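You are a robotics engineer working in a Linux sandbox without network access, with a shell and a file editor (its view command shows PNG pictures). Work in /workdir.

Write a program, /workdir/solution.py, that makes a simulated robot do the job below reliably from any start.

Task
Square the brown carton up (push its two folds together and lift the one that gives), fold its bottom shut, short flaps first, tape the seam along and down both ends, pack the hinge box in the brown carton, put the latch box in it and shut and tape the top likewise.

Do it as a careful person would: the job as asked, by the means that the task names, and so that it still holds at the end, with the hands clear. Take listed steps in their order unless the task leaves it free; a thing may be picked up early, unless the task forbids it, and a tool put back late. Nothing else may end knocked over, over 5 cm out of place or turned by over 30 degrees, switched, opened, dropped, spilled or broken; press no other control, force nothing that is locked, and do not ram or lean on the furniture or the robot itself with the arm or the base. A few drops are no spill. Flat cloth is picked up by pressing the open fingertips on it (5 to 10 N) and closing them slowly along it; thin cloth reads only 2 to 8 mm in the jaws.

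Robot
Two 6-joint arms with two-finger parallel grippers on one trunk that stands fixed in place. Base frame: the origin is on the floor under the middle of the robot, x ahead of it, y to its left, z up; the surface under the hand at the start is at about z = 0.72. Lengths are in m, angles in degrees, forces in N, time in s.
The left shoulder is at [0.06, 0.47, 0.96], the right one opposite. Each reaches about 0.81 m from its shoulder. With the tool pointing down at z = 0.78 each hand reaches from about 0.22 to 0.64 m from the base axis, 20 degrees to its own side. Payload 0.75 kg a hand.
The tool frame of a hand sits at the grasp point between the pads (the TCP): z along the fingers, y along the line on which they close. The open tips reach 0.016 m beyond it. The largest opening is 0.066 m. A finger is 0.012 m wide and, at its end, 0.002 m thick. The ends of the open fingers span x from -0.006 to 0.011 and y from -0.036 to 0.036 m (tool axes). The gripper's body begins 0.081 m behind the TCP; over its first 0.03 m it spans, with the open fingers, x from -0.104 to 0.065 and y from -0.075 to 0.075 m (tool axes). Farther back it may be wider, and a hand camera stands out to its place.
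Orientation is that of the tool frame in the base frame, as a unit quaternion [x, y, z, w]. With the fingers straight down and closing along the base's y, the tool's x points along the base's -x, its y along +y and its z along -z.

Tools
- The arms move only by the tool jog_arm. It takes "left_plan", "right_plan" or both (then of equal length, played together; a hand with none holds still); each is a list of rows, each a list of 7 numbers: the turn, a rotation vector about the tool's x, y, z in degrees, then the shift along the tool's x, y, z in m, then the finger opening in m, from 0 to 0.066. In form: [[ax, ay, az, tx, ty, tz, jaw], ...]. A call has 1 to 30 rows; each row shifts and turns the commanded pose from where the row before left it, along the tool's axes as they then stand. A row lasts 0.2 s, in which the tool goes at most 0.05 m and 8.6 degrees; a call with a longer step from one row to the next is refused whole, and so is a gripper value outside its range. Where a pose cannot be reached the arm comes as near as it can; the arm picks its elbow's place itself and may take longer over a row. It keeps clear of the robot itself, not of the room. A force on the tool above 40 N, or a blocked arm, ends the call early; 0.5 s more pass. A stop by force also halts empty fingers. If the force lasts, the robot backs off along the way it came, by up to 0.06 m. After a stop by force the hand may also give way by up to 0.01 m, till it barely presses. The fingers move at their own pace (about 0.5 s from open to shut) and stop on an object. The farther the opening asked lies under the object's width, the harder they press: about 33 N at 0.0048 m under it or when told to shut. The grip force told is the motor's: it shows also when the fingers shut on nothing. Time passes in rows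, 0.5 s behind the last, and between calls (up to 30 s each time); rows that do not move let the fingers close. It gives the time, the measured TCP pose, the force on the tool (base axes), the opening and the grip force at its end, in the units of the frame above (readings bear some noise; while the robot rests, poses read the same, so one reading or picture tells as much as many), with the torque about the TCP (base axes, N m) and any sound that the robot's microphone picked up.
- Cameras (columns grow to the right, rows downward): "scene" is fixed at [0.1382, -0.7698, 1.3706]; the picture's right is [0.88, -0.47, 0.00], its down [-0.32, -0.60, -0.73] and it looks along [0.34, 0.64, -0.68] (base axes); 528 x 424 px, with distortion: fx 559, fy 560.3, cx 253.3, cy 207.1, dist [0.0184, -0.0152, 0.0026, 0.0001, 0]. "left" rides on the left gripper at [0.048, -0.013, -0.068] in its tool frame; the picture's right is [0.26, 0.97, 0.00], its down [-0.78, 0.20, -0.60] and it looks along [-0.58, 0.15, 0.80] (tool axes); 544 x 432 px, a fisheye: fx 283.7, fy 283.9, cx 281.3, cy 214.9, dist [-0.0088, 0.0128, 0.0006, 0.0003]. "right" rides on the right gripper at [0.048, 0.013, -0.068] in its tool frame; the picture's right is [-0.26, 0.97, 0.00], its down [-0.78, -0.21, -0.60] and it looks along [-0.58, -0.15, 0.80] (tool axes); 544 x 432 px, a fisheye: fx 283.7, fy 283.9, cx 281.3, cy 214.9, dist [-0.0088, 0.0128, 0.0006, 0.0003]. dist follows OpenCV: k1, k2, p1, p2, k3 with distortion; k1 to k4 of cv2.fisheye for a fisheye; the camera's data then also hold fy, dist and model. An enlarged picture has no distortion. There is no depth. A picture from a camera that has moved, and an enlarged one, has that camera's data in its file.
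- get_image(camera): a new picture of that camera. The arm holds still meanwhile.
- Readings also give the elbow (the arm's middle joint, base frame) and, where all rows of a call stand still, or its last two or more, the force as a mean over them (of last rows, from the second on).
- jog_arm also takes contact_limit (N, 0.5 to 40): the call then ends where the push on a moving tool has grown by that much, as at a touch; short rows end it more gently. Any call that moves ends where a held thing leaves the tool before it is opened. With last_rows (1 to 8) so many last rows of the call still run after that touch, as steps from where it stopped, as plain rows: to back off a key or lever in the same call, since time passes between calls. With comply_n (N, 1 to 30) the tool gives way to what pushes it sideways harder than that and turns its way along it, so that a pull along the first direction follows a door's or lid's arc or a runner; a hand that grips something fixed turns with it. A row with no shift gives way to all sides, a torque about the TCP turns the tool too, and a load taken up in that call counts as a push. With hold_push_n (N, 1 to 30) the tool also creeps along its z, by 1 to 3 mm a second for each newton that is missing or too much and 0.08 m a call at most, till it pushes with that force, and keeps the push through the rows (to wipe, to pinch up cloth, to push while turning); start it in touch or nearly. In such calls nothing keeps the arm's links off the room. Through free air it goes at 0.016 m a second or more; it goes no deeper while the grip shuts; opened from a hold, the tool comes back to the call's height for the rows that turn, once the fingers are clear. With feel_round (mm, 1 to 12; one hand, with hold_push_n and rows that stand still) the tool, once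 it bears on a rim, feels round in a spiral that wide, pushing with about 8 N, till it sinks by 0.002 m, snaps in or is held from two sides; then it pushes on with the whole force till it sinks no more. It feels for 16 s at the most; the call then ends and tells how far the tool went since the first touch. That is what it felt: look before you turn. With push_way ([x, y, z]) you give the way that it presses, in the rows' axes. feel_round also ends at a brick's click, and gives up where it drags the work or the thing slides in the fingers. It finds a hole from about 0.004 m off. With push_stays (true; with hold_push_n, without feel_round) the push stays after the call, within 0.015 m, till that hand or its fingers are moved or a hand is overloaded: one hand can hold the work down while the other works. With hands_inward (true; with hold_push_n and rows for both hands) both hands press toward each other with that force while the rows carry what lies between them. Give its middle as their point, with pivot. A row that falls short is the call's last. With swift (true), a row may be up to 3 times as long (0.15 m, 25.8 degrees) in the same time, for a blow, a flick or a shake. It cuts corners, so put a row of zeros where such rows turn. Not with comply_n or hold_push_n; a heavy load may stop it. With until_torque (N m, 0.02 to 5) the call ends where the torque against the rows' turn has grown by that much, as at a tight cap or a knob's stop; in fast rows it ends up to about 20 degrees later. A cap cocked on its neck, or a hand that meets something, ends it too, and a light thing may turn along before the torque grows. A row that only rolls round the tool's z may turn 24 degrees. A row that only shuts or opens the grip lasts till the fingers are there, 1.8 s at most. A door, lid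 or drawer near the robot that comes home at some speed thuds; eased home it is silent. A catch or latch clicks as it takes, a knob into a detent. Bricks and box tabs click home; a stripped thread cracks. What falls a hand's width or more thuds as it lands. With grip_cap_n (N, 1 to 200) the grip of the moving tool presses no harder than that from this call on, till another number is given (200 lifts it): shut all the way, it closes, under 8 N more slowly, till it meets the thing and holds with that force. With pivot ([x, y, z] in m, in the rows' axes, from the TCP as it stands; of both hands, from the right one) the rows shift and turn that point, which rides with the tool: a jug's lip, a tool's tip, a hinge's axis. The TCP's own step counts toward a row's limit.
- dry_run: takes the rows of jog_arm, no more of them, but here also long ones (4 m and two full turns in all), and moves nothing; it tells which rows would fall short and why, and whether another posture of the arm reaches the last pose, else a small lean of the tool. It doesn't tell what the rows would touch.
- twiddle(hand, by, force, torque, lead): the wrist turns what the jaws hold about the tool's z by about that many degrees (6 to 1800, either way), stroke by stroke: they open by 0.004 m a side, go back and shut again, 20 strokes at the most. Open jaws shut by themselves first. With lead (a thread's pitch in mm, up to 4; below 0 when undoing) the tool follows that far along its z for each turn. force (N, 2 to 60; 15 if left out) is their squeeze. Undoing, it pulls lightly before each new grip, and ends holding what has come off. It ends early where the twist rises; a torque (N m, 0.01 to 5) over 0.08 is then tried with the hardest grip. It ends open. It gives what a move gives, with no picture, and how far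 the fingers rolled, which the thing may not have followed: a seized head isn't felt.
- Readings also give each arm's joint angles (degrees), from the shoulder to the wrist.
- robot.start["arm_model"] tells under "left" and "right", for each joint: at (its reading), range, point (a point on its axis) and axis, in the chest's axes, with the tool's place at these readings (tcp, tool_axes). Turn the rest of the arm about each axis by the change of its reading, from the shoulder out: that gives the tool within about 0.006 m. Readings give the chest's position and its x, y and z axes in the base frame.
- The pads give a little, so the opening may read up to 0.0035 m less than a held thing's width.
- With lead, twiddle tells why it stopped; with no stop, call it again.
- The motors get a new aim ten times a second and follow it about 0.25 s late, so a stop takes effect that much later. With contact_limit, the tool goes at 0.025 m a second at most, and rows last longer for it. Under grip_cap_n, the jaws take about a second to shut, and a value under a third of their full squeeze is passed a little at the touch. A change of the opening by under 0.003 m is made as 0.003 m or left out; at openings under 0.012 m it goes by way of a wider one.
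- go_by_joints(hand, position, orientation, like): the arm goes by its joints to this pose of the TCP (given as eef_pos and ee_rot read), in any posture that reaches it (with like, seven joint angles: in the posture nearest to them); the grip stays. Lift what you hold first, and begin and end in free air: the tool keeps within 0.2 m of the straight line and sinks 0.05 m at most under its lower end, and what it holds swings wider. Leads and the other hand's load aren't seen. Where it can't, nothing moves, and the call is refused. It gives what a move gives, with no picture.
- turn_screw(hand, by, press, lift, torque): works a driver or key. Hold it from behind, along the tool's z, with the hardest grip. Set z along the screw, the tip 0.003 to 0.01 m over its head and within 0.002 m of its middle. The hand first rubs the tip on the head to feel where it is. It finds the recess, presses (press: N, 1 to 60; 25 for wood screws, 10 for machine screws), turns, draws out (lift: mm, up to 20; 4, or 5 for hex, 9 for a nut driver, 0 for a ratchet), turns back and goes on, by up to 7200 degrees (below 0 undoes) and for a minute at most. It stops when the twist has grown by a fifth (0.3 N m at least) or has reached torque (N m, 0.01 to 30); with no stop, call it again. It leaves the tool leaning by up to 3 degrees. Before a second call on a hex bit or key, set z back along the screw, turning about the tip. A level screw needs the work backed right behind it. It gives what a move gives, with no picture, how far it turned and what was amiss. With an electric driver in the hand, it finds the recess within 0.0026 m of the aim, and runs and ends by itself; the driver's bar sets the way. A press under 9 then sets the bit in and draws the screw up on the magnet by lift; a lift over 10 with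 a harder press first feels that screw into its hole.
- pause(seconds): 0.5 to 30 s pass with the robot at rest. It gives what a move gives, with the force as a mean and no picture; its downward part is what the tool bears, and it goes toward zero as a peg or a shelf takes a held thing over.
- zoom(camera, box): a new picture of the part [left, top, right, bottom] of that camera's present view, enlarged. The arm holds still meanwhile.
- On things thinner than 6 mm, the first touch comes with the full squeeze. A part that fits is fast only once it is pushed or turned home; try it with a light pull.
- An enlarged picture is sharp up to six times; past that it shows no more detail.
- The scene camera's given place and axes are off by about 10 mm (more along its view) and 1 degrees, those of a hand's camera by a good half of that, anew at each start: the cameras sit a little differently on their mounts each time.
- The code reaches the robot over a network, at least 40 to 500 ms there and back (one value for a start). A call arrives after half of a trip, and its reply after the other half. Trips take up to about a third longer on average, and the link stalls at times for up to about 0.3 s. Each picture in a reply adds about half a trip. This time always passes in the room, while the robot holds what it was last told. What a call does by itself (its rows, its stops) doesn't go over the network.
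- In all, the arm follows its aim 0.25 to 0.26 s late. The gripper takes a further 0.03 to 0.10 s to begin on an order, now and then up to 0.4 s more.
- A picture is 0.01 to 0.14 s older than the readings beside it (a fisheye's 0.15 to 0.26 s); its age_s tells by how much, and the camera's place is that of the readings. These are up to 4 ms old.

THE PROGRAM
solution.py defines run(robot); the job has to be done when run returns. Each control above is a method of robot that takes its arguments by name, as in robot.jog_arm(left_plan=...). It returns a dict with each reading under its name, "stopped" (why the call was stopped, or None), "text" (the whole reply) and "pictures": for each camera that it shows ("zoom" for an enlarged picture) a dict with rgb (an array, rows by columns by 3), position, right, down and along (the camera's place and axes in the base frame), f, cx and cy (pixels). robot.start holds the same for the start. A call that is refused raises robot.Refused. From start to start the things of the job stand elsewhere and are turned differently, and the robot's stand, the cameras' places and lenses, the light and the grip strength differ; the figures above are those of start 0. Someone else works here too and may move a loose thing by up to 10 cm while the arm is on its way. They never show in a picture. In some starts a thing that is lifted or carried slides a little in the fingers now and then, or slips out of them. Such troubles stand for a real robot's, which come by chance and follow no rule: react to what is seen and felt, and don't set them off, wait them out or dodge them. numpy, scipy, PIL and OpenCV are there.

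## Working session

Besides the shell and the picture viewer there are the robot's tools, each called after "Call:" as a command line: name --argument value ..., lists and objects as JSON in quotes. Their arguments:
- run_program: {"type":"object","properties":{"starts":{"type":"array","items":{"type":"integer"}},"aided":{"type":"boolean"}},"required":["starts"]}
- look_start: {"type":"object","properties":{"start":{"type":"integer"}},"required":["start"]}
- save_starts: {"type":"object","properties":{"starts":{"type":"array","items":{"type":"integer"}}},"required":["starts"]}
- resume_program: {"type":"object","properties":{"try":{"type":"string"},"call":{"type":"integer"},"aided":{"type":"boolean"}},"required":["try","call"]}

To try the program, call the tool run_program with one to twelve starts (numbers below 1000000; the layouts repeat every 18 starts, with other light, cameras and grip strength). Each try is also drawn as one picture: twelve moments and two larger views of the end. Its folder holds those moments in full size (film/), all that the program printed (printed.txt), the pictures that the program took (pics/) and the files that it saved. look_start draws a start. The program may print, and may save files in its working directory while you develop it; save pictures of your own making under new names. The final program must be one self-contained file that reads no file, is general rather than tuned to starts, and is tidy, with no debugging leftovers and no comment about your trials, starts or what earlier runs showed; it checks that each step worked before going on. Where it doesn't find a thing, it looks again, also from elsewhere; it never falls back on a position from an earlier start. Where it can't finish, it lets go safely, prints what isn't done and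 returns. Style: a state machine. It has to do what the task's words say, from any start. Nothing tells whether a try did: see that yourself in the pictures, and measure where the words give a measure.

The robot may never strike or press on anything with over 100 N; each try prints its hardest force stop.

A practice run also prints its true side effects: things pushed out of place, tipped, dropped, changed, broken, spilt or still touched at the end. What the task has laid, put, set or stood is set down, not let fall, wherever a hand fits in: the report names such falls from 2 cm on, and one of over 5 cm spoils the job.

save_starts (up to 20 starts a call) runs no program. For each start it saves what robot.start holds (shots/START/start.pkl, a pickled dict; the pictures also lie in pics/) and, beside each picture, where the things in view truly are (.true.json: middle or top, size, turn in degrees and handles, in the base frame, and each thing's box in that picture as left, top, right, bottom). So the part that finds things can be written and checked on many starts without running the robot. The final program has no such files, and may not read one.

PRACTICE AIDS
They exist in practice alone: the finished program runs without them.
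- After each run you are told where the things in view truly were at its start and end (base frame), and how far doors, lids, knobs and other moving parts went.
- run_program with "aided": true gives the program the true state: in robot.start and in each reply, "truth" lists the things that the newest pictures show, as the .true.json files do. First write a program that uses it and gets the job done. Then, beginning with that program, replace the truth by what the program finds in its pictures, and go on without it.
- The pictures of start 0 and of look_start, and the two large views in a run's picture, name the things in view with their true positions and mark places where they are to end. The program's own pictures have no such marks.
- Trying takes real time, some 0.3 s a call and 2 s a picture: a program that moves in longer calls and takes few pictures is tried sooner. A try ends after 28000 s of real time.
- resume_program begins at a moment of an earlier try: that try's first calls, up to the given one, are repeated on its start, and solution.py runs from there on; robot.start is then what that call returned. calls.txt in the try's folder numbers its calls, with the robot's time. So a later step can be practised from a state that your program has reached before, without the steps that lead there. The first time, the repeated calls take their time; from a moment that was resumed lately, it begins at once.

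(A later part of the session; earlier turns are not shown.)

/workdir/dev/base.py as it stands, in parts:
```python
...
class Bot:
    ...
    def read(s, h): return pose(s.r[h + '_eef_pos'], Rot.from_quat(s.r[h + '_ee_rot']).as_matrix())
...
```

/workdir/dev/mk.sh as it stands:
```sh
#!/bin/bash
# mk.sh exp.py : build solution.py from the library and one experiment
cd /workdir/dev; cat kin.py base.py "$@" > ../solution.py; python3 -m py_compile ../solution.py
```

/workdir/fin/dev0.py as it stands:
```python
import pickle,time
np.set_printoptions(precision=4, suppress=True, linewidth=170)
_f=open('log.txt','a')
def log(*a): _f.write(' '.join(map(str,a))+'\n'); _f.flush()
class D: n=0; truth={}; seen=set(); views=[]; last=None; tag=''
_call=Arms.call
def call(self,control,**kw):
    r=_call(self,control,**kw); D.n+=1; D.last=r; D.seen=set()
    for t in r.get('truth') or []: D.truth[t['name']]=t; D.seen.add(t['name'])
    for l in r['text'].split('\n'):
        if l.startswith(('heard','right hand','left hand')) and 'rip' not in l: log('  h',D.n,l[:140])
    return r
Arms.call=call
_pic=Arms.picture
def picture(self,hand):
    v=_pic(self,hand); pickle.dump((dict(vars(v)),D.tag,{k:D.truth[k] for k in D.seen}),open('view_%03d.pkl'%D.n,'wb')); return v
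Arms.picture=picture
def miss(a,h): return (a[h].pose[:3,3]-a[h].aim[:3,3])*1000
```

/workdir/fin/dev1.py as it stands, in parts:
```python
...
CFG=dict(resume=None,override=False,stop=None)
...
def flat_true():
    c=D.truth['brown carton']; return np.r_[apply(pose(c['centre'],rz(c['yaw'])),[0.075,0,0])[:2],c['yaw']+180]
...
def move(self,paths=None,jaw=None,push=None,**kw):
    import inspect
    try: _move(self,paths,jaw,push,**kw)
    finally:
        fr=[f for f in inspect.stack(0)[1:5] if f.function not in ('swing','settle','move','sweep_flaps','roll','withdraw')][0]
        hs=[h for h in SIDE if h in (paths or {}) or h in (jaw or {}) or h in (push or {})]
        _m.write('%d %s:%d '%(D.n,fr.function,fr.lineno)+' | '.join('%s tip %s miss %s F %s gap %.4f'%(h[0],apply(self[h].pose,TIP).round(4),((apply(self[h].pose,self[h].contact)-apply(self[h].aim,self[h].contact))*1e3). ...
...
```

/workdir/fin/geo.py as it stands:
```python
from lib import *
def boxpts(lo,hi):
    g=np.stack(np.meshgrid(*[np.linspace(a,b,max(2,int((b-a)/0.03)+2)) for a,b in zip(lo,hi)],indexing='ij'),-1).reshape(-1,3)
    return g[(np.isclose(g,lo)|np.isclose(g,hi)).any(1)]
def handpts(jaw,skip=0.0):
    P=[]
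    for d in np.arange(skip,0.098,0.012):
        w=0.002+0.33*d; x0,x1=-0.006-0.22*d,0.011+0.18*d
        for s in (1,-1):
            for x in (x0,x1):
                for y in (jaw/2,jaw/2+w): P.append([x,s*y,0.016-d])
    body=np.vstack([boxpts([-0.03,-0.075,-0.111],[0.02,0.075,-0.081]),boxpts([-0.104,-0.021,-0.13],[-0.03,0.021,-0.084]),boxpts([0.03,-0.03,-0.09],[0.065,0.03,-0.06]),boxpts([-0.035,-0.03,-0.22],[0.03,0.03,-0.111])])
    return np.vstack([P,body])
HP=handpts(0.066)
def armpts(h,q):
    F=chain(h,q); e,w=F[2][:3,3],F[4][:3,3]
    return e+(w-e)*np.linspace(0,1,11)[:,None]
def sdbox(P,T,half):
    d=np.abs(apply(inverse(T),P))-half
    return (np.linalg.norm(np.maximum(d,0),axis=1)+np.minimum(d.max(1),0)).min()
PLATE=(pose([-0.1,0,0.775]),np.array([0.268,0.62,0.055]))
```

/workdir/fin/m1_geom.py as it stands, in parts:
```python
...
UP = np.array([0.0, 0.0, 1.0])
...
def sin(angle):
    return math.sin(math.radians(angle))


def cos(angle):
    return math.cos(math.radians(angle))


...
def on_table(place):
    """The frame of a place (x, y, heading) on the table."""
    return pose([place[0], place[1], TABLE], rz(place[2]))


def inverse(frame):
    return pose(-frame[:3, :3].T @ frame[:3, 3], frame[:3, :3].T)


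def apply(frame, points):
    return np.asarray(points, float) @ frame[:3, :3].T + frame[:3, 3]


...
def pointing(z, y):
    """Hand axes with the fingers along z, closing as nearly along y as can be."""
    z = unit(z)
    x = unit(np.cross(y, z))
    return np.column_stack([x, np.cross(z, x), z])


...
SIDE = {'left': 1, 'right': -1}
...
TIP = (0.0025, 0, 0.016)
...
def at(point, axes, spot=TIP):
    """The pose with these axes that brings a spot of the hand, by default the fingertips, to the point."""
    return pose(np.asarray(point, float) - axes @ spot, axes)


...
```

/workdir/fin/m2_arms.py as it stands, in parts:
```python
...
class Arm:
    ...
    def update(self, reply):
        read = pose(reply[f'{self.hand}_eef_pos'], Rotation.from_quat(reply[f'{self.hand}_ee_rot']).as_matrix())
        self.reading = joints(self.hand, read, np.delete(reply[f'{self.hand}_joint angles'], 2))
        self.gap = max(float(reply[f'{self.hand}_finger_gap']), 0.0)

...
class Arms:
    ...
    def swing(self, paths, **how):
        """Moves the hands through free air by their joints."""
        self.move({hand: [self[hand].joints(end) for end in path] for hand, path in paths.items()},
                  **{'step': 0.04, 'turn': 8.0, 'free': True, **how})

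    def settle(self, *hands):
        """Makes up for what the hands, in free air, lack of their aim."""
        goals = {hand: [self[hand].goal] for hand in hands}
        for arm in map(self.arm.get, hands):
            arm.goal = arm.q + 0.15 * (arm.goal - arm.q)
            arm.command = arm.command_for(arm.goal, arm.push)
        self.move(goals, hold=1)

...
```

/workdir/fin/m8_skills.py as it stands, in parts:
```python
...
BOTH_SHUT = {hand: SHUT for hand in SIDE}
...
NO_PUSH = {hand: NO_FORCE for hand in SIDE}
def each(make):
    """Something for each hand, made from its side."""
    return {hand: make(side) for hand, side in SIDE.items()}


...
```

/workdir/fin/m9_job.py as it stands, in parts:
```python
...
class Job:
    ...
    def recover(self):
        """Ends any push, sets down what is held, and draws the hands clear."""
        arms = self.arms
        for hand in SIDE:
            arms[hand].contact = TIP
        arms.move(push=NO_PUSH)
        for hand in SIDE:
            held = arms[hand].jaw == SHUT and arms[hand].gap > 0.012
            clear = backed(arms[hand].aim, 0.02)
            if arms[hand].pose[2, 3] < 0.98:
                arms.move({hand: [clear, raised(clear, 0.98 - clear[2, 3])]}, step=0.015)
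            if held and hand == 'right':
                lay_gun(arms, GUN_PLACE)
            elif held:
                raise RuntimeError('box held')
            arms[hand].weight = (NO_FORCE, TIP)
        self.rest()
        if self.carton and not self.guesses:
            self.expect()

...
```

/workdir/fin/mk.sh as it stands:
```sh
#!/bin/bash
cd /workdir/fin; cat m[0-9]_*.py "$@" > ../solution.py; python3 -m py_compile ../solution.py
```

```bash
cd /workdir/fin; cat > x4.py <<'EOF'
def square(arms, place):
    axes = {'left': pointing([-0.85, 0, -1], [1, 0, -0.85]), 'right': pointing([0.8, 0, -1], [1, 0, 0.8])}
    sh=lambda: D.truth['brown carton left wall']['now']
    first=True
    for hl,hr in CFG['variants']:
        T=D.G@on_table(flat_true()); frame=on_table((T[0,3],T[1,3],np.degrees(np.arctan2(T[1,0],T[0,0]))))
        def tip_at(hand, point): return frame @ at(point, axes[hand])
        def tip(hand): return apply(inverse(frame) @ arms[hand].pose, TIP)
        def beside(distance, z): return {hand: [tip_at(hand, [side * distance, 0, z])] for hand, side in SIDE.items()}
        def squeeze(force, slope=0): return each(lambda side: frame[:3,:3] @ (force*side*np.array([-cos(slope),0,sin(slope)*(side<0)])))
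        if first:
            arms.swing(beside(0.21, 0.16), jaw=BOTH_SHUT)
        arms.move(beside(0.215, 0.015), step=0.02, free=True)
        arms.move(beside(0.215, -0.002), step=0.005, push=each(lambda side: -3 * UP), hold=1)
        floor={h:tip(h)[2] for h in SIDE}; first=False
        height = {'left': floor['left'] + hl, 'right': floor['right'] + hr}
        aims = {h:np.array([s*0.211,0,height[h]+0.001]) for h,s in SIDE.items()}
        arms.move({h:[tip_at(h,a)] for h,a in aims.items()},step=0.004,push=NO_PUSH)
        hist=[]
        for i in range(7):
            for h,s in SIDE.items(): aims[h]+=[-s*0.004,-0.3*tip(h)[1],(0.7 if i<6 else 0)*(height[h]-tip(h)[2])]
            arms.move({h:[tip_at(h,a)] for h,a in aims.items()},hold=1)
            hist.append('%.1f/%.1f'%tuple((tip(h)[2]-floor[h])*1e3 for h in SIDE))
        arms.move({h:[tip_at(h,a)]*3 for h,a in aims.items()},push=squeeze(8))
        hist.append('%.1f/%.1f'%tuple((tip(h)[2]-floor[h])*1e3 for h in SIDE))
        span=np.linalg.norm(tip('left')-tip('right'))
        base=aims['right'].copy(); L=aims['left'][0]-base[0]
        lifted=lambda a: base+L*np.array([1-cos(a),0,sin(a)])
        arms.move({'right':[tip_at('right',lifted(a)) for a in (3,7,11)]},step=0.006,push=squeeze(8,11))
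        out=[]
        for f in range(10,24,2):
            d=(span-np.linalg.norm(tip('left')-tip('right')))*1e3; F=[int(np.linalg.norm(D.last[h+'_wrist_force'])) for h in SIDE]
            out.append('%d:%.1f(%d,%d)'%(f-2,d,*F))
            if sh()>3.5 or max(F)>33: break
            arms.move(push=squeeze(f,11),hold=1)
        log('V',hl,hr,'floor %.1f %.1f'%tuple(floor[h]*1e3 for h in SIDE),*hist[3:],'span %.4f'%span,'sh',sh(),'tilt',D.truth['brown carton']['tilt'],*out[-3:])
        arms.move({'right':[tip_at('right',lifted(a)) for a in (7,3,0)]},step=0.008,push=squeeze(6))
        arms.move({h:[tip_at(h,a)]*2 for h,a in aims.items()},push=NO_PUSH)
        arms.move(beside(0.215,0.015),step=0.008)
        log('  after',sh(),flat_true())
    raise RuntimeError('end')
EOF
cat > cfg.py <<'EOF'
CFG.update(resume=('067_start2',158),steps=1,variants=[(0.002,0.007),(0.002,0.0085),(0.002,0.0055),(0.0035,0.007),(0.001,0.007),(0.005,0.007),(0.002,0.010),(0.002,0.004)])
EOF
./mk.sh dev0.py dev1.py x4.py
```

```text
(no output)
```

Call:
resume_program --try "067_start2" --call 158 --aided true

```text
start 2: the program ran to its end; ended at 550 s after 131 calls; force stops 0; side effects: none; picture: runs/070_start2/film.png
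truly, at the start (base frame, m): brown carton middle [0.417, -0.069, 0.722], turned -63.0 degrees; hinge box middle [0.287, 0.151, 0.734], turned -122.0 degrees; brown carton inside top [0.382, -0.087, 0.798], turned -63.0 degrees; latch box middle [0.49, 0.174, 0.737], turned 62.0 degrees; brown carton back bottom flap middle [0.412, -0.241, 0.731], turned to 0.0 degrees (shut 90.0, open 0.0); brown carton back wall middle [0.486, -0.202, 0.731], turned to 178.0 degrees (shut 90.0, open 0.0); brown carton back top flap middle [0.561, -0.164, 0.731], turned to 0.0 degrees (shut 90.0, open 0.0); brown carton front bottom flap middle [0.343, -0.108, 0.722], turned to 0.0 degrees (shut 90.0, open 0.0); brown carton left bottom flap middle [0.33, -0.075, 0.728], turned to 0.0 degrees (shut 90.0, open 0.0); brown carton left wall middle [0.401, -0.038, 0.728], turned to 2.0 degrees (shut 90.0, open 0.0); red tape gun middle [0.501, -0.4, 0.749], turned 3.0 degrees; brown carton front top flap middle [0.492, -0.031, 0.722], turned to 0.0 degrees (shut 90.0, open 0.0); brown carton left top flap middle [0.472, -0.001, 0.728], turned to 0.0 degrees (shut 90.0, open 0.0); leaflet middle [0.733, -0.05, 0.853], turned -82.0 degrees
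truly, at the end (base frame, m): brown carton middle [0.42, -0.003, 0.722], turned -87.0 degrees; hinge box middle [0.298, 0.33, 0.734], turned 0.0 degrees; brown carton inside top [0.381, -0.005, 0.798], turned -87.0 degrees; latch box middle [0.541, 0.295, 0.737], turned 90.0 degrees; brown carton right wall middle [0.431, -0.188, 0.725], turned to 2.2 degrees (shut 90.0, open 0.0); brown carton left wall middle [0.418, 0.032, 0.729], turned to 2.2 degrees (shut 90.0, open 0.0); brown carton left bottom flap middle [0.338, 0.028, 0.728], turned to 0.1 degrees (shut 90.0, open 0.0); brown carton left top flap middle [0.498, 0.037, 0.728], turned to 0.1 degrees (shut 90.0, open 0.0); brown carton right bottom flap middle [0.351, -0.192, 0.725], turned to 0.0 degrees (shut 90.0, open 0.0); brown carton back wall middle [0.429, -0.152, 0.731], turned to 177.8 degrees (shut 90.0, open 0.0); brown carton back top flap middle [0.512, -0.147, 0.731], turned to 0.1 degrees (shut 90.0, open 0.0); brown carton back bottom flap middle [0.345, -0.157, 0.731], turned to 0.1 degrees (shut 90.0, open 0.0); brown carton front bottom flap middle [0.336, -0.007, 0.722], turned to 0.1 degrees (shut 90.0, open 0.0); brown carton front top flap middle [0.504, 0.002, 0.722], turned to 0.0 degrees (shut 90.0, open 0.0); red tape gun middle [0.423, -0.551, 0.749], turned 8.0 degrees; leaflet middle [0.733, -0.05, 0.853], turned -82.0 degrees
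truly, parts that move: brown carton back bottom flap turns from 90 (shut) to 0 (open) degrees: 0 at the start, 0 to 0.1 on the way, 0.1 at the end; brown carton back wall turns from 90 (shut) to 0 (open) degrees: 178 at the start, 166.7 to 178 on the way, 177.8 at the end; brown carton back top flap turns from 90 (shut) to 0 (open) degrees: 0 at the start, 0 to 0.1 on the way, 0.1 at the end; brown carton front bottom flap turns from 90 (shut) to 0 (open) degrees: 0 at the start, 0 to 0.1 on the way, 0.1 at the end; brown carton left bottom flap turns from 90 (shut) to 0 (open) degrees: 0 at the start, 0 to 0.1 on the way, 0.1 at the end; brown carton left wall turns from 90 (shut) to 0 (open) degrees: 2 at the start, 2 to 13.3 on the way, 2.2 at the end; brown carton front top flap turns from 90 (shut) to 0 (open) degrees: 0 at the start, 0 to 0.1 on the way, 0 at the end; brown carton left top flap turns from 90 (shut) to 0 (open) degrees: 0 at the start, 0 to 0.1 on the way, 0.1 at the end
 getattr(self, self.state.name.lower())()
                 ~~~~~~~~~~~~~~~~~~~~~~~~~~~~~~~~~~~~~~^^
  File "solution.py", line 1505, in square
    square(self.arms, self.flat)
    ~~~~~~^^^^^^^^^^^^^^^^^^^^^^
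  File "solution.py", line 1818, in square
    raise RuntimeError('end')
RuntimeError: end
```

```bash
cd /workdir/runs/070_start2; grep -E '^V|after' log.txt | cut -c1-220
```

```text
V 0.002 0.007 floor -1.2 -0.2 1.2/6.7 2.0/7.2 2.6/8.7 2.7/8.8 2.9/9.0 span 0.3698 sh 5.6 tilt 9 8:0.3(13,10)
  after 2.0 [ 0.4156 -0.039  92.    ]
V 0.002 0.0085 floor -0.9 -0.0 0.9/7.8 1.2/7.9 2.9/7.7 2.5/8.6 2.8/8.6 span 0.3695 sh 5.2 tilt 10 8:-0.1(12,9)
  after 2.0 [ 0.4176 -0.04   92.    ]
V 0.002 0.0055 floor -1.1 -0.1 0.4/2.1 0.6/2.3 1.7/7.9 1.3/9.2 1.5/8.9 span 0.3703 sh 2.0 tilt 0 16:22.5(4,6) 18:25.2(3,5) 20:27.8(4,5)
  after 2.0 [ 0.4192 -0.0708 94.    ]
V 0.0035 0.007 floor -0.9 -0.3 1.5/5.1 3.4/5.6 3.7/8.0 2.8/8.2 2.8/8.4 span 0.3699 sh 5.3 tilt 9 8:-0.0(12,8)
  after 2.0 [ 0.4202 -0.0718 94.    ]
V 0.001 0.007 floor -0.8 -0.5 0.2/4.6 1.1/7.6 1.5/7.5 0.4/7.2 0.2/7.4 span 0.3704 sh 10.9 tilt 7 10:0.2(10,10) 12:0.2(13,10) 14:1.1(14,11)
  after 2.0 [ 0.4209 -0.0729 93.    ]
V 0.005 0.007 floor -0.9 -0.2 4.1/9.8 5.1/10.4 6.0/3.8 5.8/3.4 6.0/2.9 span 0.3688 sh 12.1 tilt 7 8:1.6(9,9)
  after 2.5 [ 0.4229 -0.0749 93.    ]
V 0.002 0.01 floor -1.1 -0.4 2.5/6.8 2.3/7.5 2.3/10.4 0.9/10.6 1.4/11.1 span 0.3700 sh 13.3 tilt 6 8:1.4(11,9)
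  after 2.6 [ 0.4242 -0.0758 94.    ]
V 0.002 0.004 floor -1.2 -0.1 1.9/7.1 1.9/6.2 2.2/2.1 2.7/1.1 2.9/0.4 span 0.3683 sh 12.4 tilt 7 8:2.2(10,11)
  after 2.2 [ 0.4239 -0.0779 93.    ]
```

```bash
cd /workdir/fin; sed -i 's/(0.7 if i<6 else 0)/(0.45 if i<6 else 0)/' x4.py
cat > cfg.py <<'EOF'
CFG.update(resume=('067_start2',158),steps=1,variants=[(0.0035,0.002),(0.002,0.002),(0.001,0.002),(0.005,0.002),(0.0035,0.0045),(0.0035,0.0045),(0.0075,0.003),(0.0035,0.003),(0.002,0.0045)])
EOF
./mk.sh dev0.py dev1.py x4.py
```

```text
(no output)
```

Call:
resume_program --try "067_start2" --call 158 --aided true

```text
start 2: the program ran to its end; ended at 638 s after 199 calls; force stops 0; side effects: none; picture: runs/071_start2/film.png
truly, at the start (base frame, m): brown carton middle [0.417, -0.069, 0.722], turned -63.0 degrees; hinge box middle [0.287, 0.151, 0.734], turned -122.0 degrees; brown carton inside top [0.382, -0.087, 0.798], turned -63.0 degrees; latch box middle [0.49, 0.174, 0.737], turned 62.0 degrees; brown carton back bottom flap middle [0.412, -0.241, 0.731], turned to 0.0 degrees (shut 90.0, open 0.0); brown carton back wall middle [0.486, -0.202, 0.731], turned to 178.0 degrees (shut 90.0, open 0.0); brown carton back top flap middle [0.561, -0.164, 0.731], turned to 0.0 degrees (shut 90.0, open 0.0); brown carton front bottom flap middle [0.343, -0.108, 0.722], turned to 0.0 degrees (shut 90.0, open 0.0); brown carton left bottom flap middle [0.33, -0.075, 0.728], turned to 0.0 degrees (shut 90.0, open 0.0); brown carton left wall middle [0.401, -0.038, 0.728], turned to 2.0 degrees (shut 90.0, open 0.0); red tape gun middle [0.501, -0.4, 0.749], turned 3.0 degrees; brown carton front top flap middle [0.492, -0.031, 0.722], turned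 to 0.0 degrees (shut 90.0, open 0.0); brown carton left top flap middle [0.472, -0.001, 0.728], turned to 0.0 degrees (shut 90.0, open 0.0); leaflet middle [0.733, -0.05, 0.853], turned -82.0 degrees
truly, at the end (base frame, m): brown carton middle [0.424, 0.04, 0.722], turned -88.0 degrees; hinge box middle [0.298, 0.33, 0.734], turned 0.0 degrees; brown carton inside top [0.384, 0.039, 0.798], turned -88.0 degrees; latch box middle [0.541, 0.295, 0.737], turned 90.0 degrees; brown carton right wall middle [0.43, -0.145, 0.724], turned to 2.0 degrees (shut 90.0, open 0.0); brown carton left wall middle [0.423, 0.075, 0.728], turned to 2.0 degrees (shut 90.0, open 0.0); brown carton left top flap middle [0.503, 0.078, 0.728], turned to 0.0 degrees (shut 90.0, open 0.0); brown carton left bottom flap middle [0.343, 0.072, 0.728], turned to 0.0 degrees (shut 90.0, open 0.0); brown carton right bottom flap middle [0.35, -0.148, 0.724], turned to 0.1 degrees (shut 90.0, open 0.0); brown carton back wall middle [0.429, -0.11, 0.731], turned to 178.0 degrees (shut 90.0, open 0.0); brown carton back top flap middle [0.513, -0.107, 0.731], turned to 0.0 degrees (shut 90.0, open 0.0); brown carton back bottom flap middle [0.345, -0.113, 0.731], turned to 0.0 degrees (shut 90.0, open 0.0); brown carton front top flap middle [0.508, 0.043, 0.722], turned to 0.0 degrees (shut 90.0, open 0.0); brown carton front bottom flap middle [0.34, 0.037, 0.722], turned to 0.2 degrees (shut 90.0, open 0.0); red tape gun middle [0.423, -0.551, 0.749], turned 8.0 degrees; leaflet middle [0.733, -0.05, 0.853], turned -82.0 degrees
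truly, parts that move: brown carton back bottom flap turns from 90 (shut) to 0 (open) degrees: 0 at the start, 0 to 0 on the way, 0 at the end; brown carton back wall turns from 90 (shut) to 0 (open) degrees: 178 at the start, 178 to 178 on the way, 178 at the end; brown carton back top flap turns from 90 (shut) to 0 (open) degrees: 0 at the start, 0 to 0 on the way, 0 at the end; brown carton front bottom flap turns from 90 (shut) to 0 (open) degrees: 0 at the start, 0 to 0.2 on the way, 0.2 at the end; brown carton left bottom flap turns from 90 (shut) to 0 (open) degrees: 0 at the start, 0 to 0 on the way, 0 at the end; brown carton left wall turns from 90 (shut) to 0 (open) degrees: 2 at the start, 2 to 2 on the way, 2 at the end; brown carton front top flap turns from 90 (shut) to 0 (open) degrees: 0 at the start, 0 to 0.1 on the way, 0 at the end; brown carton left top flap turns from 90 (shut) to 0 (open) degrees: 0 at the start, 0 to 0 on the way, 0 at the end
 getattr(self, self.state.name.lower())()
                 ~~~~~~~~~~~~~~~~~~~~~~~~~~~~~~~~~~~~~~^^
  File "solution.py", line 1505, in square
    square(self.arms, self.flat)
    ~~~~~~^^^^^^^^^^^^^^^^^^^^^^
  File "solution.py", line 1818, in square
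    raise RuntimeError('end')
RuntimeError: end
```

```bash
cd /workdir/runs/071_start2; grep -E '^V|after' log.txt | cut -c1-220
```

```text
V 0.0035 0.002 floor -1.1 -0.1 3.2/0.3 4.2/0.9 4.5/0.8 3.9/1.0 3.7/0.8 span 0.3685 sh 2.0 tilt 11 16:0.1(15,14) 18:0.1(19,14) 20:0.4(21,16)
  after 2.0 [ 0.4159 -0.0389 93.    ]
V 0.002 0.002 floor -1.2 -0.1 0.5/3.6 2.1/4.0 2.8/0.3 2.6/0.2 2.9/0.2 span 0.3684 sh 2.0 tilt 11 16:0.3(15,14) 18:0.3(17,14) 20:0.3(19,16)
  after 2.0 [ 0.4179 -0.0399 93.    ]
V 0.001 0.002 floor -1.3 -0.3 0.4/4.1 1.2/0.4 1.4/0.3 1.7/0.5 4.1/0.4 span 0.3687 sh 2.0 tilt 11 16:0.7(16,15) 18:1.0(17,17) 20:0.9(19,16)
  after 2.0 [ 0.4206 -0.041  92.    ]
V 0.005 0.002 floor -1.0 -0.3 4.3/0.4 5.0/0.5 4.6/0.9 3.6/0.6 3.8/0.5 span 0.3685 sh 2.0 tilt 11 16:0.4(17,12) 18:0.2(16,13) 20:0.2(19,16)
  after 2.0 [ 0.4216 -0.042  92.    ]
V 0.0035 0.0045 floor -1.2 -0.3 3.2/6.8 2.8/5.7 1.5/1.2 1.4/0.5 1.5/0.4 span 0.3690 sh 2.0 tilt 11 16:0.7(16,14) 18:0.7(16,13) 20:0.5(18,15)
  after 2.0 [ 0.4226 -0.044  92.    ]
V 0.0035 0.0045 floor -1.2 -0.3 2.7/2.2 2.4/2.3 2.7/3.7 2.7/4.1 3.0/4.0 span 0.3689 sh 2.0 tilt 12 16:0.3(16,12) 18:0.2(19,12) 20:0.3(18,14)
  after 2.0 [ 0.4246 -0.046  92.    ]
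V 0.0075 0.003 floor -1.1 -0.2 6.4/4.9 7.0/5.2 8.2/0.3 8.2/0.4 10.4/1.2 span 0.3554 sh 2.0 tilt 0 16:13.2(3,3) 18:17.1(6,5) 20:20.2(1,7)
  after 2.0 [ 0.4236 -0.033  92.    ]
V 0.0035 0.003 floor -1.1 -0.3 2.9/5.6 3.4/5.5 4.8/0.5 4.0/0.5 4.3/0.2 span 0.3685 sh 2.0 tilt 11 16:0.6(16,14) 18:0.6(14,13) 20:0.5(16,15)
  after 2.0 [ 0.4256 -0.034  92.    ]
V 0.002 0.0045 floor -1.2 -0.1 0.9/6.1 1.2/1.3 1.7/1.6 1.5/1.5 1.9/1.2 span 0.3691 sh 2.0 tilt 11 16:0.2(15,11) 18:0.2(15,14) 20:0.2(17,15)
  after 2.0 [ 0.4266 -0.035  92.    ]
```

```bash
cd /workdir/fin; cat > x4.py <<'EOF'
def square(arms, place):
    axes = {'left': pointing([-0.85, 0, -1], [1, 0, -0.85]), 'right': pointing([0.8, 0, -1], [1, 0, 0.8])}
    sh=lambda: D.truth['brown carton left wall']['now']
    first=True
    for gl,gr in CFG['variants']:
        gaps={'left':gl,'right':gr}
        T=D.G@on_table(flat_true()); frame=on_table((T[0,3],T[1,3],np.degrees(np.arctan2(T[1,0],T[0,0]))))
        spot={h:np.array(TIP)+[0,-s*gaps[h]/2,0] for h,s in SIDE.items()}
        def tip_at(hand, point): return frame @ at(point, axes[hand],spot[hand])
        def tip(hand): return apply(inverse(frame) @ arms[hand].pose, spot[hand])
        def beside(distance, z): return {hand: [tip_at(hand, [side * distance, 0, z+0.63*gaps[hand]])] for hand, side in SIDE.items()}
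        def squeeze(force, down=(3,3), slope=0): return each(lambda side: frame[:3,:3] @ (force*side*np.array([-cos(slope),0,sin(slope)*(side<0)]))-UP*down[side<0])
        if first: arms.swing(beside(0.21, 0.16), jaw=gaps); first=False
        arms.move(beside(0.199, 0.015), step=0.02, free=True, jaw=gaps, hold=2)
        arms.move(beside(0.197, -0.001), step=0.005, push=squeeze(0), hold=1)
        floor={h:tip(h)[2] for h in SIDE}
        z=lambda: '%.1f/%.1f'%tuple((tip(h)[2]-floor[h])*1e3 for h in SIDE)
        arms.move(beside(0.186,-0.001),step=0.003,push=squeeze(3)); hist=[z()]
        arms.move(beside(0.186,-0.001),push=squeeze(6),hold=1); hist.append(z())
        span=np.linalg.norm(tip('left')-tip('right'))
        base=np.array([-0.186,0,0.63*gr]); L=0.372
        lifted=lambda a: base+L*np.array([1-cos(a),0,sin(a)])
        arms.move({'right':[tip_at('right',lifted(a)) for a in (0,1,2.5)]},step=0.004,push=squeeze(6,(3,0),2))
        out=[]
        for f in range(8,22,2):
            F=[int(np.linalg.norm(D.last[h+'_wrist_force'])) for h in SIDE]
            out.append('%d:(%d,%d)'%(f-2,*F))
            if sh()>3 or max(F)>33: break
            arms.move(push=squeeze(f,(3,0),2),hold=1)
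        log('V',gl,gr,'gap %.1f %.1f'%tuple(arms[h].gap*1e3 for h in SIDE),'floor %.1f %.1f'%tuple((floor[h]-0.63*gaps[h])*1e3 for h in SIDE),*hist,z(),'span %.4f'%span,'sh',sh(),'tilt',D.truth['brown carton']['tilt'],*out[-1:])
        arms.move({'right':[tip_at('right',lifted(a)) for a in (1,0)]},step=0.008,push=squeeze(3,(3,0)))
        arms.move(beside(0.187,0),push=NO_PUSH)
        arms.move(beside(0.2,0.004),step=0.008)
        log('  after',sh(),flat_true())
    raise RuntimeError('end')
EOF
cat > cfg.py <<'EOF'
CFG.update(resume=('067_start2',158),steps=1,variants=[(0.0045,0.006),(0.0045,0.020),(0.0045,0.008),(0.0045,0.018),(0.0045,0.010),(0.0045,0.016),(0.0,0.013),(0.011,0.013),(0.0045,0.013),(0.008,0.013),(0.0045,0.006)])
EOF
./mk.sh dev0.py dev1.py x4.py
```

```text
(no output)
```

Call:
resume_program --try "067_start2" --call 158 --aided true

```text
start 2: the program ran to its end; ended at 361 s after 8 calls; force stops 1, the hardest at 40 N; side effects: none; picture: runs/072_start2/film.png
truly, at the start (base frame, m): brown carton middle [0.417, -0.069, 0.722], turned -63.0 degrees; hinge box middle [0.287, 0.151, 0.734], turned -122.0 degrees; brown carton inside top [0.382, -0.087, 0.798], turned -63.0 degrees; latch box middle [0.49, 0.174, 0.737], turned 62.0 degrees; brown carton back bottom flap middle [0.412, -0.241, 0.731], turned to 0.0 degrees (shut 90.0, open 0.0); brown carton back wall middle [0.486, -0.202, 0.731], turned to 178.0 degrees (shut 90.0, open 0.0); brown carton back top flap middle [0.561, -0.164, 0.731], turned to 0.0 degrees (shut 90.0, open 0.0); brown carton front bottom flap middle [0.343, -0.108, 0.722], turned to 0.0 degrees (shut 90.0, open 0.0); brown carton left bottom flap middle [0.33, -0.075,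 0.728], turned to 0.0 degrees (shut 90.0, open 0.0); brown carton left wall middle [0.401, -0.038, 0.728], turned to 2.0 degrees (shut 90.0, open 0.0); red tape gun middle [0.501, -0.4, 0.749], turned 3.0 degrees; brown carton front top flap middle [0.492, -0.031, 0.722], turned to 0.0 degrees (shut 90.0, open 0.0); brown carton left top flap middle [0.472, -0.001, 0.728], turned to 0.0 degrees (shut 90.0, open 0.0); leaflet middle [0.733, -0.05, 0.853], turned -82.0 degrees
truly, at the end (base frame, m): brown carton middle [0.409, 0.038, 0.722], turned -87.0 degrees; hinge box middle [0.298, 0.33, 0.734], turned 0.0 degrees; brown carton inside top [0.37, 0.036, 0.798], turned -87.0 degrees; latch box middle [0.541, 0.295, 0.737], turned 90.0 degrees; red tape gun middle [0.423, -0.551, 0.749], turned 8.0 degrees; brown carton right bottom flap middle [0.34, -0.151, 0.724], turned to -0.0 degrees (shut 90.0, open 0.0); brown carton right wall middle [0.42, -0.147, 0.724], turned to 2.0 degrees (shut 90.0, open 0.0); brown carton back bottom flap middle [0.334, -0.116, 0.731], turned to 0.0 degrees (shut 90.0, open 0.0); brown carton back wall middle [0.418, -0.111, 0.731], turned to 178.0 degrees (shut 90.0, open 0.0); brown carton right top flap middle [0.5, -0.142, 0.724], turned to -0.0 degrees (shut 90.0, open 0.0); brown carton back top flap middle [0.502, -0.107, 0.731], turned to 0.0 degrees (shut 90.0, open 0.0); brown carton left wall middle [0.407, 0.073, 0.728], turned to 2.0 degrees (shut 90.0, open 0.0); brown carton left bottom flap middle [0.328, 0.069, 0.728], turned to 0.0 degrees (shut 90.0, open 0.0); brown carton left top flap middle [0.487, 0.078, 0.728], turned to 0.0 degrees (shut 90.0, open 0.0)
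truly, parts that move: brown carton back bottom flap turns from 90 (shut) to 0 (open) degrees: 0 at the start, 0 to 0 on the way, 0 at the end; brown carton back wall turns from 90 (shut) to 0 (open) degrees: 178 at the start, 178 to 178 on the way, 178 at the end; brown carton back top flap turns from 90 (shut) to 0 (open) degrees: 0 at the start, 0 to 0 on the way, 0 at the end; brown carton front bottom flap turns from 90 (shut) to 0 (open) degrees: 0 at the start, 0 to 0.1 on the way, 0.1 at the end; brown carton left bottom flap turns from 90 (shut) to 0 (open) degrees: 0 at the start, 0 to 0 on the way, 0 at the end; brown carton left wall turns from 90 (shut) to 0 (open) degrees: 2 at the start, 2 to 2 on the way, 2 at the end; brown carton front top flap turns from 90 (shut) to 0 (open) degrees: 0 at the start, 0 to 0.1 on the way, 0.1 at the end; brown carton left top flap turns from 90 (shut) to 0 (open) degrees: 0 at the start, 0 to 0 on the way, 0 at the end
While squaring the carton up: the arm was stopped: stopped in row 4 (left hand): the force on the tool passed its limit at 40 N (the readings are from after the stop); the commanded pose is now the measured one.
```

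```bash
cd /workdir/runs/072_start2; grep -E '^V|!!' log.txt | cut -c1-220; grep after log.txt | tail -2
```

```text
  !! 162 While squaring the carton up: the arm was stopped: stopped in row 4 (left hand): the force on the tool passed its limit at 40 N (the readings are from after the stop); the commanded pose is now the measured one.
  !! 162 While squaring the carton up: the arm was stopped: stopped in row 4 (left hand): the force on the tool passed its limit at 40 N (the readings are from after the stop); the commanded pose is now the measured one.
```

```bash
cd /workdir/runs/072_start2; cat moves.txt | cut -d' ' -f1,3- | tr -s ' ' | cut -c1-200 | head -5; sed -n 2,4p ../070_start2/moves.txt | cut -d' ' -f1,3- | tr -s ' ' | cut -c1-200
```

```text
159 l tip [0.4029 0.1801 0.8812] miss [ 0.9 2.6 -0.2] F [2. 0. 5.] gap 0.0051 | r tip [ 0.4296 -0.2484 0.8805] miss [ 0.4 -2.7 -1.4] F [-9. -3. 2.] gap 0.0053
160 l tip [0.4041 0.1658 0.7359] miss [ 1.4 -0.7 -0.5] F [-6. 4. 6.] gap 0.0051 | r tip [ 0.4288 -0.2309 0.7378] miss [0.3 3.9 0.9] F [-7. -4. 5.] gap 0.0053
161 l tip [0.4024 0.1658 0.7212] miss [-0.5 1.3 0.8] F [-17. 14. 21.] gap 0.0046 | r tip [ 0.4264 -0.2324 0.7219] miss [-2. 0.4 1. ] F [-14. -8. 18.] gap 0.0044
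162 l tip [0.4056 0.1619 0.7215] miss [0. 0. 0.] F [-2. -0. 0.] gap 0.0044 | r tip [ 0.4268 -0.2317 0.7223] miss [0. 0. 0.] F [-1. -1. 2.] gap 0.0048
163 l tip [0.4062 0.1614 0.722 ] miss [ 0.6 -0.5 0.5] F [ 5. -3. -4.] gap 0.0051 | r tip [ 0.4267 -0.2317 0.7223] miss [-0.1 -0. -0. ] F [ 1. 1. -2.] gap 0.0048
160 l tip [0.4016 0.1807 0.7349] miss [-0.2 -0. -0.1] F [-8. 3. 6.] gap 0.0000 | r tip [ 0.4292 -0.2449 0.7363] miss [-0.2 3.5 1.3] F [-8. -3. 5.] gap 0.0000
161 l tip [0.4016 0.1813 0.7188] miss [-0.2 0.6 0.8] F [-16. 11. 22.] gap 0.0000 | r tip [ 0.4285 -0.2483 0.7198] miss [-0.9 0. 1.8] F [-15. -6. 19.] gap 0.0000
162 l tip [0.4022 0.1747 0.7208] miss [ 0.2 -2. -1. ] F [-0. 1. -8.] gap 0.0000 | r tip [ 0.4319 -0.2437 0.73 ] miss [2.8 0.6 2.1] F [ 9. 0. -8.] gap 0.0000
```

```bash
cd /workdir/runs; for d in 067_start1 067_start3 067_start4 066_start0 065_start0; do grep ' square:' $d/moves.txt | sed -n 2,3p | cut -d' ' -f1,3- | tr -s ' ' | sed 's/gap [0-9.]*//g'; done; grep -n "def " /workdir/fin/sim.py | head
```

```text
118 l tip [0.4255 0.1771 0.7342] miss [-1.2 -1.4 -0.8] F [-9. 4. 5.]  | r tip [ 0.4158 -0.2425 0.7344] miss [-0.2 -1.1 -0.6] F [-9. -4. 6.] 
119 l tip [0.424 0.1782 0.7188] miss [-2.6 -0.3 1.8] F [-19. 13. 25.]  | r tip [ 0.4149 -0.2421 0.7197] miss [-1.1 -0.8 2.7] F [-20. -11. 27.] 
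118 l tip [0.422 0.1754 0.7369] miss [ 2.7 -0.9 1.9] F [-8. 3. 6.]  | r tip [ 0.4189 -0.2415 0.7359] miss [2.5 2.2 0.9] F [-8. -4. 6.] 
119 l tip [0.4191 0.1768 0.7185] miss [-0.2 0.5 1.5] F [-17. 12. 24.]  | r tip [ 0.4155 -0.2412 0.7199] miss [-0.8 2.5 2.9] F [-10. -9. 23.] 
148 l tip [0.4304 0.1786 0.7369] miss [ 0.4 -0.7 1.9] F [-8. 4. 5.]  | r tip [ 0.3941 -0.2374 0.7345] miss [-1.5 1.9 -0.5] F [-6. -3. 6.] 
149 l tip [0.4278 0.1792 0.7188] miss [-2.3 -0.2 1.8] F [-17. 11. 24.]  | r tip [ 0.3928 -0.2379 0.72 ] miss [-2.9 1.3 3. ] F [-18. -13. 28.] 
10:def call(self,control,**kw): return {'stopped':None}
13:def row(self,q,push):
19:def report(name,obst=(),swings=()):
33:def trial(name,c,f,ob=OB+BX,after=None):
```

```bash
cd /workdir/fin; python3 - <<'EOF'
s=open('x4.py').read()
s=s.replace("down=(3,3)","down=(0,0)").replace("(3,0)","(0,0)").replace("beside(0.197, -0.001)","beside(0.195, -0.0015)").replace("beside(0.186,-0.001)","beside(0.186,-0.0015)").replace("step=0.003,push=squeeze(3)","step=0.003,push=squeeze(2)")
open('x4.py','w').write(s)
EOF
./mk.sh dev0.py dev1.py x4.py
```

```text
(no output)
```

Call:
resume_program --try "067_start2" --call 158 --aided true

```text
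start 2: the program ran to its end; ended at 382 s after 24 calls; force stops 1, the hardest at 40 N; side effects: none; picture: runs/073_start2/film.png
truly, at the start (base frame, m): brown carton middle [0.417, -0.069, 0.722], turned -63.0 degrees; hinge box middle [0.287, 0.151, 0.734], turned -122.0 degrees; brown carton inside top [0.382, -0.087, 0.798], turned -63.0 degrees; latch box middle [0.49, 0.174, 0.737], turned 62.0 degrees; brown carton back bottom flap middle [0.412, -0.241, 0.731], turned to 0.0 degrees (shut 90.0, open 0.0); brown carton back wall middle [0.486, -0.202, 0.731], turned to 178.0 degrees (shut 90.0, open 0.0); brown carton back top flap middle [0.561, -0.164, 0.731], turned to 0.0 degrees (shut 90.0, open 0.0); brown carton front bottom flap middle [0.343, -0.108, 0.722], turned to 0.0 degrees (shut 90.0, open 0.0); brown carton left bottom flap middle [0.33, -0.075, 0.728], turned to 0.0 degrees (shut 90.0, open 0.0); brown carton left wall middle [0.401, -0.038, 0.728], turned to 2.0 degrees (shut 90.0, open 0.0); red tape gun middle [0.501, -0.4, 0.749], turned 3.0 degrees; brown carton front top flap middle [0.492, -0.031, 0.722], turned to 0.0 degrees (shut 90.0, open 0.0); brown carton left top flap middle [0.472, -0.001, 0.728], turned to 0.0 degrees (shut 90.0, open 0.0); leaflet middle [0.733, -0.05, 0.853], turned -82.0 degrees
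truly, at the end (base frame, m): brown carton middle [0.411, 0.031, 0.722], turned -87.0 degrees; hinge box middle [0.298, 0.33, 0.734], turned 0.0 degrees; brown carton inside top [0.372, 0.03, 0.798], turned -87.0 degrees; latch box middle [0.541, 0.295, 0.737], turned 90.0 degrees; red tape gun middle [0.423, -0.551, 0.749], turned 8.0 degrees; brown carton right bottom flap middle [0.34, -0.157, 0.724], turned to -0.0 degrees (shut 90.0, open 0.0); brown carton right wall middle [0.42, -0.154, 0.724], turned to 2.0 degrees (shut 90.0, open 0.0); brown carton back bottom flap middle [0.334, -0.122, 0.731], turned to 0.0 degrees (shut 90.0, open 0.0); brown carton back wall middle [0.418, -0.118, 0.731], turned to 178.0 degrees (shut 90.0, open 0.0); brown carton right top flap middle [0.5, -0.15, 0.724], turned to -0.0 degrees (shut 90.0, open 0.0); brown carton back top flap middle [0.502, -0.115, 0.731], turned to 0.0 degrees (shut 90.0, open 0.0); brown carton left wall middle [0.41, 0.066, 0.728], turned to 2.0 degrees (shut 90.0, open 0.0); brown carton left bottom flap middle [0.33, 0.063, 0.728], turned to 0.0 degrees (shut 90.0, open 0.0); brown carton left top flap middle [0.49, 0.07, 0.728], turned to 0.0 degrees (shut 90.0, open 0.0)
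truly, parts that move: brown carton back bottom flap turns from 90 (shut) to 0 (open) degrees: 0 at the start, 0 to 0 on the way, 0 at the end; brown carton back wall turns from 90 (shut) to 0 (open) degrees: 178 at the start, 178 to 178 on the way, 178 at the end; brown carton back top flap turns from 90 (shut) to 0 (open) degrees: 0 at the start, 0 to 0 on the way, 0 at the end; brown carton front bottom flap turns from 90 (shut) to 0 (open) degrees: 0 at the start, 0 to 0.1 on the way, 0.1 at the end; brown carton left bottom flap turns from 90 (shut) to 0 (open) degrees: 0 at the start, 0 to 0 on the way, 0 at the end; brown carton left wall turns from 90 (shut) to 0 (open) degrees: 2 at the start, 2 to 2 on the way, 2 at the end; brown carton front top flap turns from 90 (shut) to 0 (open) degrees: 0 at the start, 0 to 0.1 on the way, 0.1 at the end; brown carton left top flap turns from 90 (shut) to 0 (open) degrees: 0 at the start, 0 to 0 on the way, 0 at the end
While squaring the carton up: the arm was stopped: stopped in row 2 (right hand): the force on the tool passed its limit at 40 N (the readings are from after the stop); the commanded pose is now the measured one.
```

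```bash
cd /workdir/runs/073_start2; grep -E '^V|!!' log.txt | cut -c1-220; grep after log.txt | tail -2; cat moves.txt | cut -d' ' -f1,3- | tr -s ' ' | cut -c1-200 | sed -n 2,7p
```

```text
V 0.0045 0.006 gap 3.0 2.8 floor 0.1 0.5 -0.1/-0.2 1.1/0.2 1.6/18.0 span 0.3709 sh 2.0 tilt 3 18:(15,14)
  !! 178 While squaring the carton up: the arm was stopped: stopped in row 2 (right hand): the force on the tool passed its limit at 40 N (the readings are from after the stop); the commanded pose is now the measured one
  after 2.0 [ 0.4149 -0.0389 93.    ]
  !! 178 While squaring the carton up: the arm was stopped: stopped in row 2 (right hand): the force on the tool passed its limit at 40 N (the readings are from after the stop); the commanded pose is now the measured one.
160 l tip [0.4035 0.1657 0.736 ] miss [ 0.7 -0.8 -0.4] F [-7. 5. 6.] gap 0.0051 | r tip [ 0.4285 -0.2312 0.7379] miss [-0.1 3.5 1. ] F [-7. -3. 5.] gap 0.0053
161 l tip [0.4052 0.1619 0.7215] miss [ 2.2 -0.6 1.6] F [-10. 8. 11.] gap 0.0051 | r tip [ 0.4294 -0.2305 0.7224] miss [1.1 0.2 2. ] F [-11. -7. 12.] gap 0.0051
162 l tip [0.4048 0.1515 0.7215] miss [ 1.3 -2.1 1.6] F [-6. 4. 6.] gap 0.0051 | r tip [ 0.4311 -0.2287 0.7222] miss [ 3.4 -6.9 1.8] F [-11. -16. 17.] gap 0.0051
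163 l tip [0.405 0.1487 0.7226] miss [ 1.5 -4.8 2.7] F [-8. 8. 7.] gap 0.0048 | r tip [ 0.4314 -0.2253 0.7226] miss [ 3.7 -3.5 2.2] F [ -7. -11. 9.] gap 0.0046
164 l tip [0.4055 0.1489 0.7225] miss [ 1.9 -4.6 2.6] F [-5. 9. 9.] gap 0.0046 | r tip [ 0.4315 -0.2245 0.7389] miss [ 3.8 -3.1 0.8] F [ 9. -5. -8.] gap 0.0041
165 l tip [0.4057 0.149 0.7225] miss [ 2.1 -4.5 2.6] F [-1. 9. 6.] gap 0.0046 | r tip [ 0.4311 -0.2244 0.7391] miss [ 3.4 -2.9 0.9] F [ 8. -7. -7.] gap 0.0039
```

```bash
cd /workdir/fin; python3 - <<'EOF'
s=open('x4.py').read()
a=s.index("        arms.move(beside(0.199"); b=s.index("        out=[]")
s=s[:a]+'''        arms.move(beside(0.195, 0.015), step=0.02, free=True, jaw=gaps, hold=2)
        arms.settle('left','right')
        arms.move(beside(0.194, -0.001), step=0.005, hold=1)
        floor={h:tip(h)[2] for h in SIDE}
        z=lambda: '%.1f/%.1f'%tuple((tip(h)[2]-floor[h])*1e3 for h in SIDE)
        base=tip('right'); L=0.371
        left=np.array([base[0]+L-0.003,0,0.63*gl-0.001])
        arms.move({'left':[tip_at('left',left)]},step=0.003); hist=[z()]
        arms.move(push={'left':squeeze(3)['left']},hold=1); hist.append(z())
        span=np.linalg.norm(tip('left')-tip('right'))
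        lifted=lambda a: base+L*np.array([1-cos(a),0,sin(a)])
        arms.move({'right':[tip_at('right',lifted(0.3))]},step=0.001,push=squeeze(4))
        arms.move({'right':[tip_at('right',lifted(a)) for a in (1,2.5)]},step=0.004,push=squeeze(6,(0,0),2))
'''+s[b:]
s=s.replace("        arms.move(beside(0.187,0),push=NO_PUSH)\n","        arms.move(push=NO_PUSH)\n").replace("for a in (1,0)]","for a in (1,0.3)]")
open('x4.py','w').write(s)
EOF
./mk.sh dev0.py dev1.py x4.py
```

```text
(no output)
```

Call:
resume_program --try "067_start2" --call 158 --aided true

```text
start 2: the program ran to its end; ended at 604 s after 178 calls; force stops 0; side effects: none; picture: runs/074_start2/film.png
truly, at the start (base frame, m): brown carton middle [0.417, -0.069, 0.722], turned -63.0 degrees; hinge box middle [0.287, 0.151, 0.734], turned -122.0 degrees; brown carton inside top [0.382, -0.087, 0.798], turned -63.0 degrees; latch box middle [0.49, 0.174, 0.737], turned 62.0 degrees; brown carton back bottom flap middle [0.412, -0.241, 0.731], turned to 0.0 degrees (shut 90.0, open 0.0); brown carton back wall middle [0.486, -0.202, 0.731], turned to 178.0 degrees (shut 90.0, open 0.0); brown carton back top flap middle [0.561, -0.164, 0.731], turned to 0.0 degrees (shut 90.0, open 0.0); brown carton front bottom flap middle [0.343, -0.108, 0.722], turned to 0.0 degrees (shut 90.0, open 0.0); brown carton left bottom flap middle [0.33, -0.075, 0.728], turned to 0.0 degrees (shut 90.0, open 0.0); brown carton left wall middle [0.401, -0.038, 0.728], turned to 2.0 degrees (shut 90.0, open 0.0); red tape gun middle [0.501, -0.4, 0.749], turned 3.0 degrees; brown carton front top flap middle [0.492, -0.031, 0.722], turned to 0.0 degrees (shut 90.0, open 0.0); brown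 carton left top flap middle [0.472, -0.001, 0.728], turned to 0.0 degrees (shut 90.0, open 0.0); leaflet middle [0.733, -0.05, 0.853], turned -82.0 degrees
truly, at the end (base frame, m): brown carton middle [0.433, -0.171, 0.722], turned -73.0 degrees; hinge box middle [0.298, 0.33, 0.734], turned 0.0 degrees; brown carton inside top [0.395, -0.183, 0.798], turned -73.0 degrees; latch box middle [0.541, 0.295, 0.737], turned 90.0 degrees; brown carton right wall middle [0.487, -0.348, 0.724], turned to 2.0 degrees (shut 90.0, open 0.0); brown carton left wall middle [0.422, -0.138, 0.728], turned to 2.0 degrees (shut 90.0, open 0.0); brown carton right bottom flap middle [0.411, -0.372, 0.724], turned to 0.1 degrees (shut 90.0, open 0.0); brown carton back wall middle [0.477, -0.315, 0.731], turned to 178.0 degrees (shut 90.0, open 0.0); red tape gun middle [0.421, -0.552, 0.749], turned 7.0 degrees; brown carton left top flap middle [0.499, -0.114, 0.728], turned to 0.0 degrees (shut 90.0, open 0.0); brown carton left bottom flap middle [0.346, -0.161, 0.728], turned to 0.0 degrees (shut 90.0, open 0.0); brown carton back top flap middle [0.557, -0.29, 0.731], turned to 0.0 degrees (shut 90.0, open 0.0); brown carton back bottom flap middle [0.397, -0.339, 0.731], turned to 0.0 degrees (shut 90.0, open 0.0); brown carton front top flap middle [0.513, -0.147, 0.722], turned to 0.0 degrees (shut 90.0, open 0.0); brown carton front bottom flap middle [0.353, -0.196, 0.722], turned to 0.2 degrees (shut 90.0, open 0.0); leaflet middle [0.733, -0.05, 0.853], turned -82.0 degrees
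truly, parts that move: brown carton back bottom flap turns from 90 (shut) to 0 (open) degrees: 0 at the start, 0 to 0 on the way, 0 at the end; brown carton back wall turns from 90 (shut) to 0 (open) degrees: 178 at the start, 170.8 to 178 on the way, 178 at the end; brown carton back top flap turns from 90 (shut) to 0 (open) degrees: 0 at the start, 0 to 0 on the way, 0 at the end; brown carton front bottom flap turns from 90 (shut) to 0 (open) degrees: 0 at the start, 0 to 0.2 on the way, 0.2 at the end; brown carton left bottom flap turns from 90 (shut) to 0 (open) degrees: 0 at the start, 0 to 0 on the way, 0 at the end; brown carton left wall turns from 90 (shut) to 0 (open) degrees: 2 at the start, 2 to 9.2 on the way, 2 at the end; brown carton front top flap turns from 90 (shut) to 0 (open) degrees: 0 at the start, 0 to 0.1 on the way, 0 at the end; brown carton left top flap turns from 90 (shut) to 0 (open) degrees: 0 at the start, 0 to 0 on the way, 0 at the end
 getattr(self, self.state.name.lower())()
                 ~~~~~~~~~~~~~~~~~~~~~~~~~~~~~~~~~~~~~~^^
  File "solution.py", line 1505, in square
    square(self.arms, self.flat)
    ~~~~~~^^^^^^^^^^^^^^^^^^^^^^
  File "solution.py", line 1815, in square
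    raise RuntimeError('end')
RuntimeError: end
```

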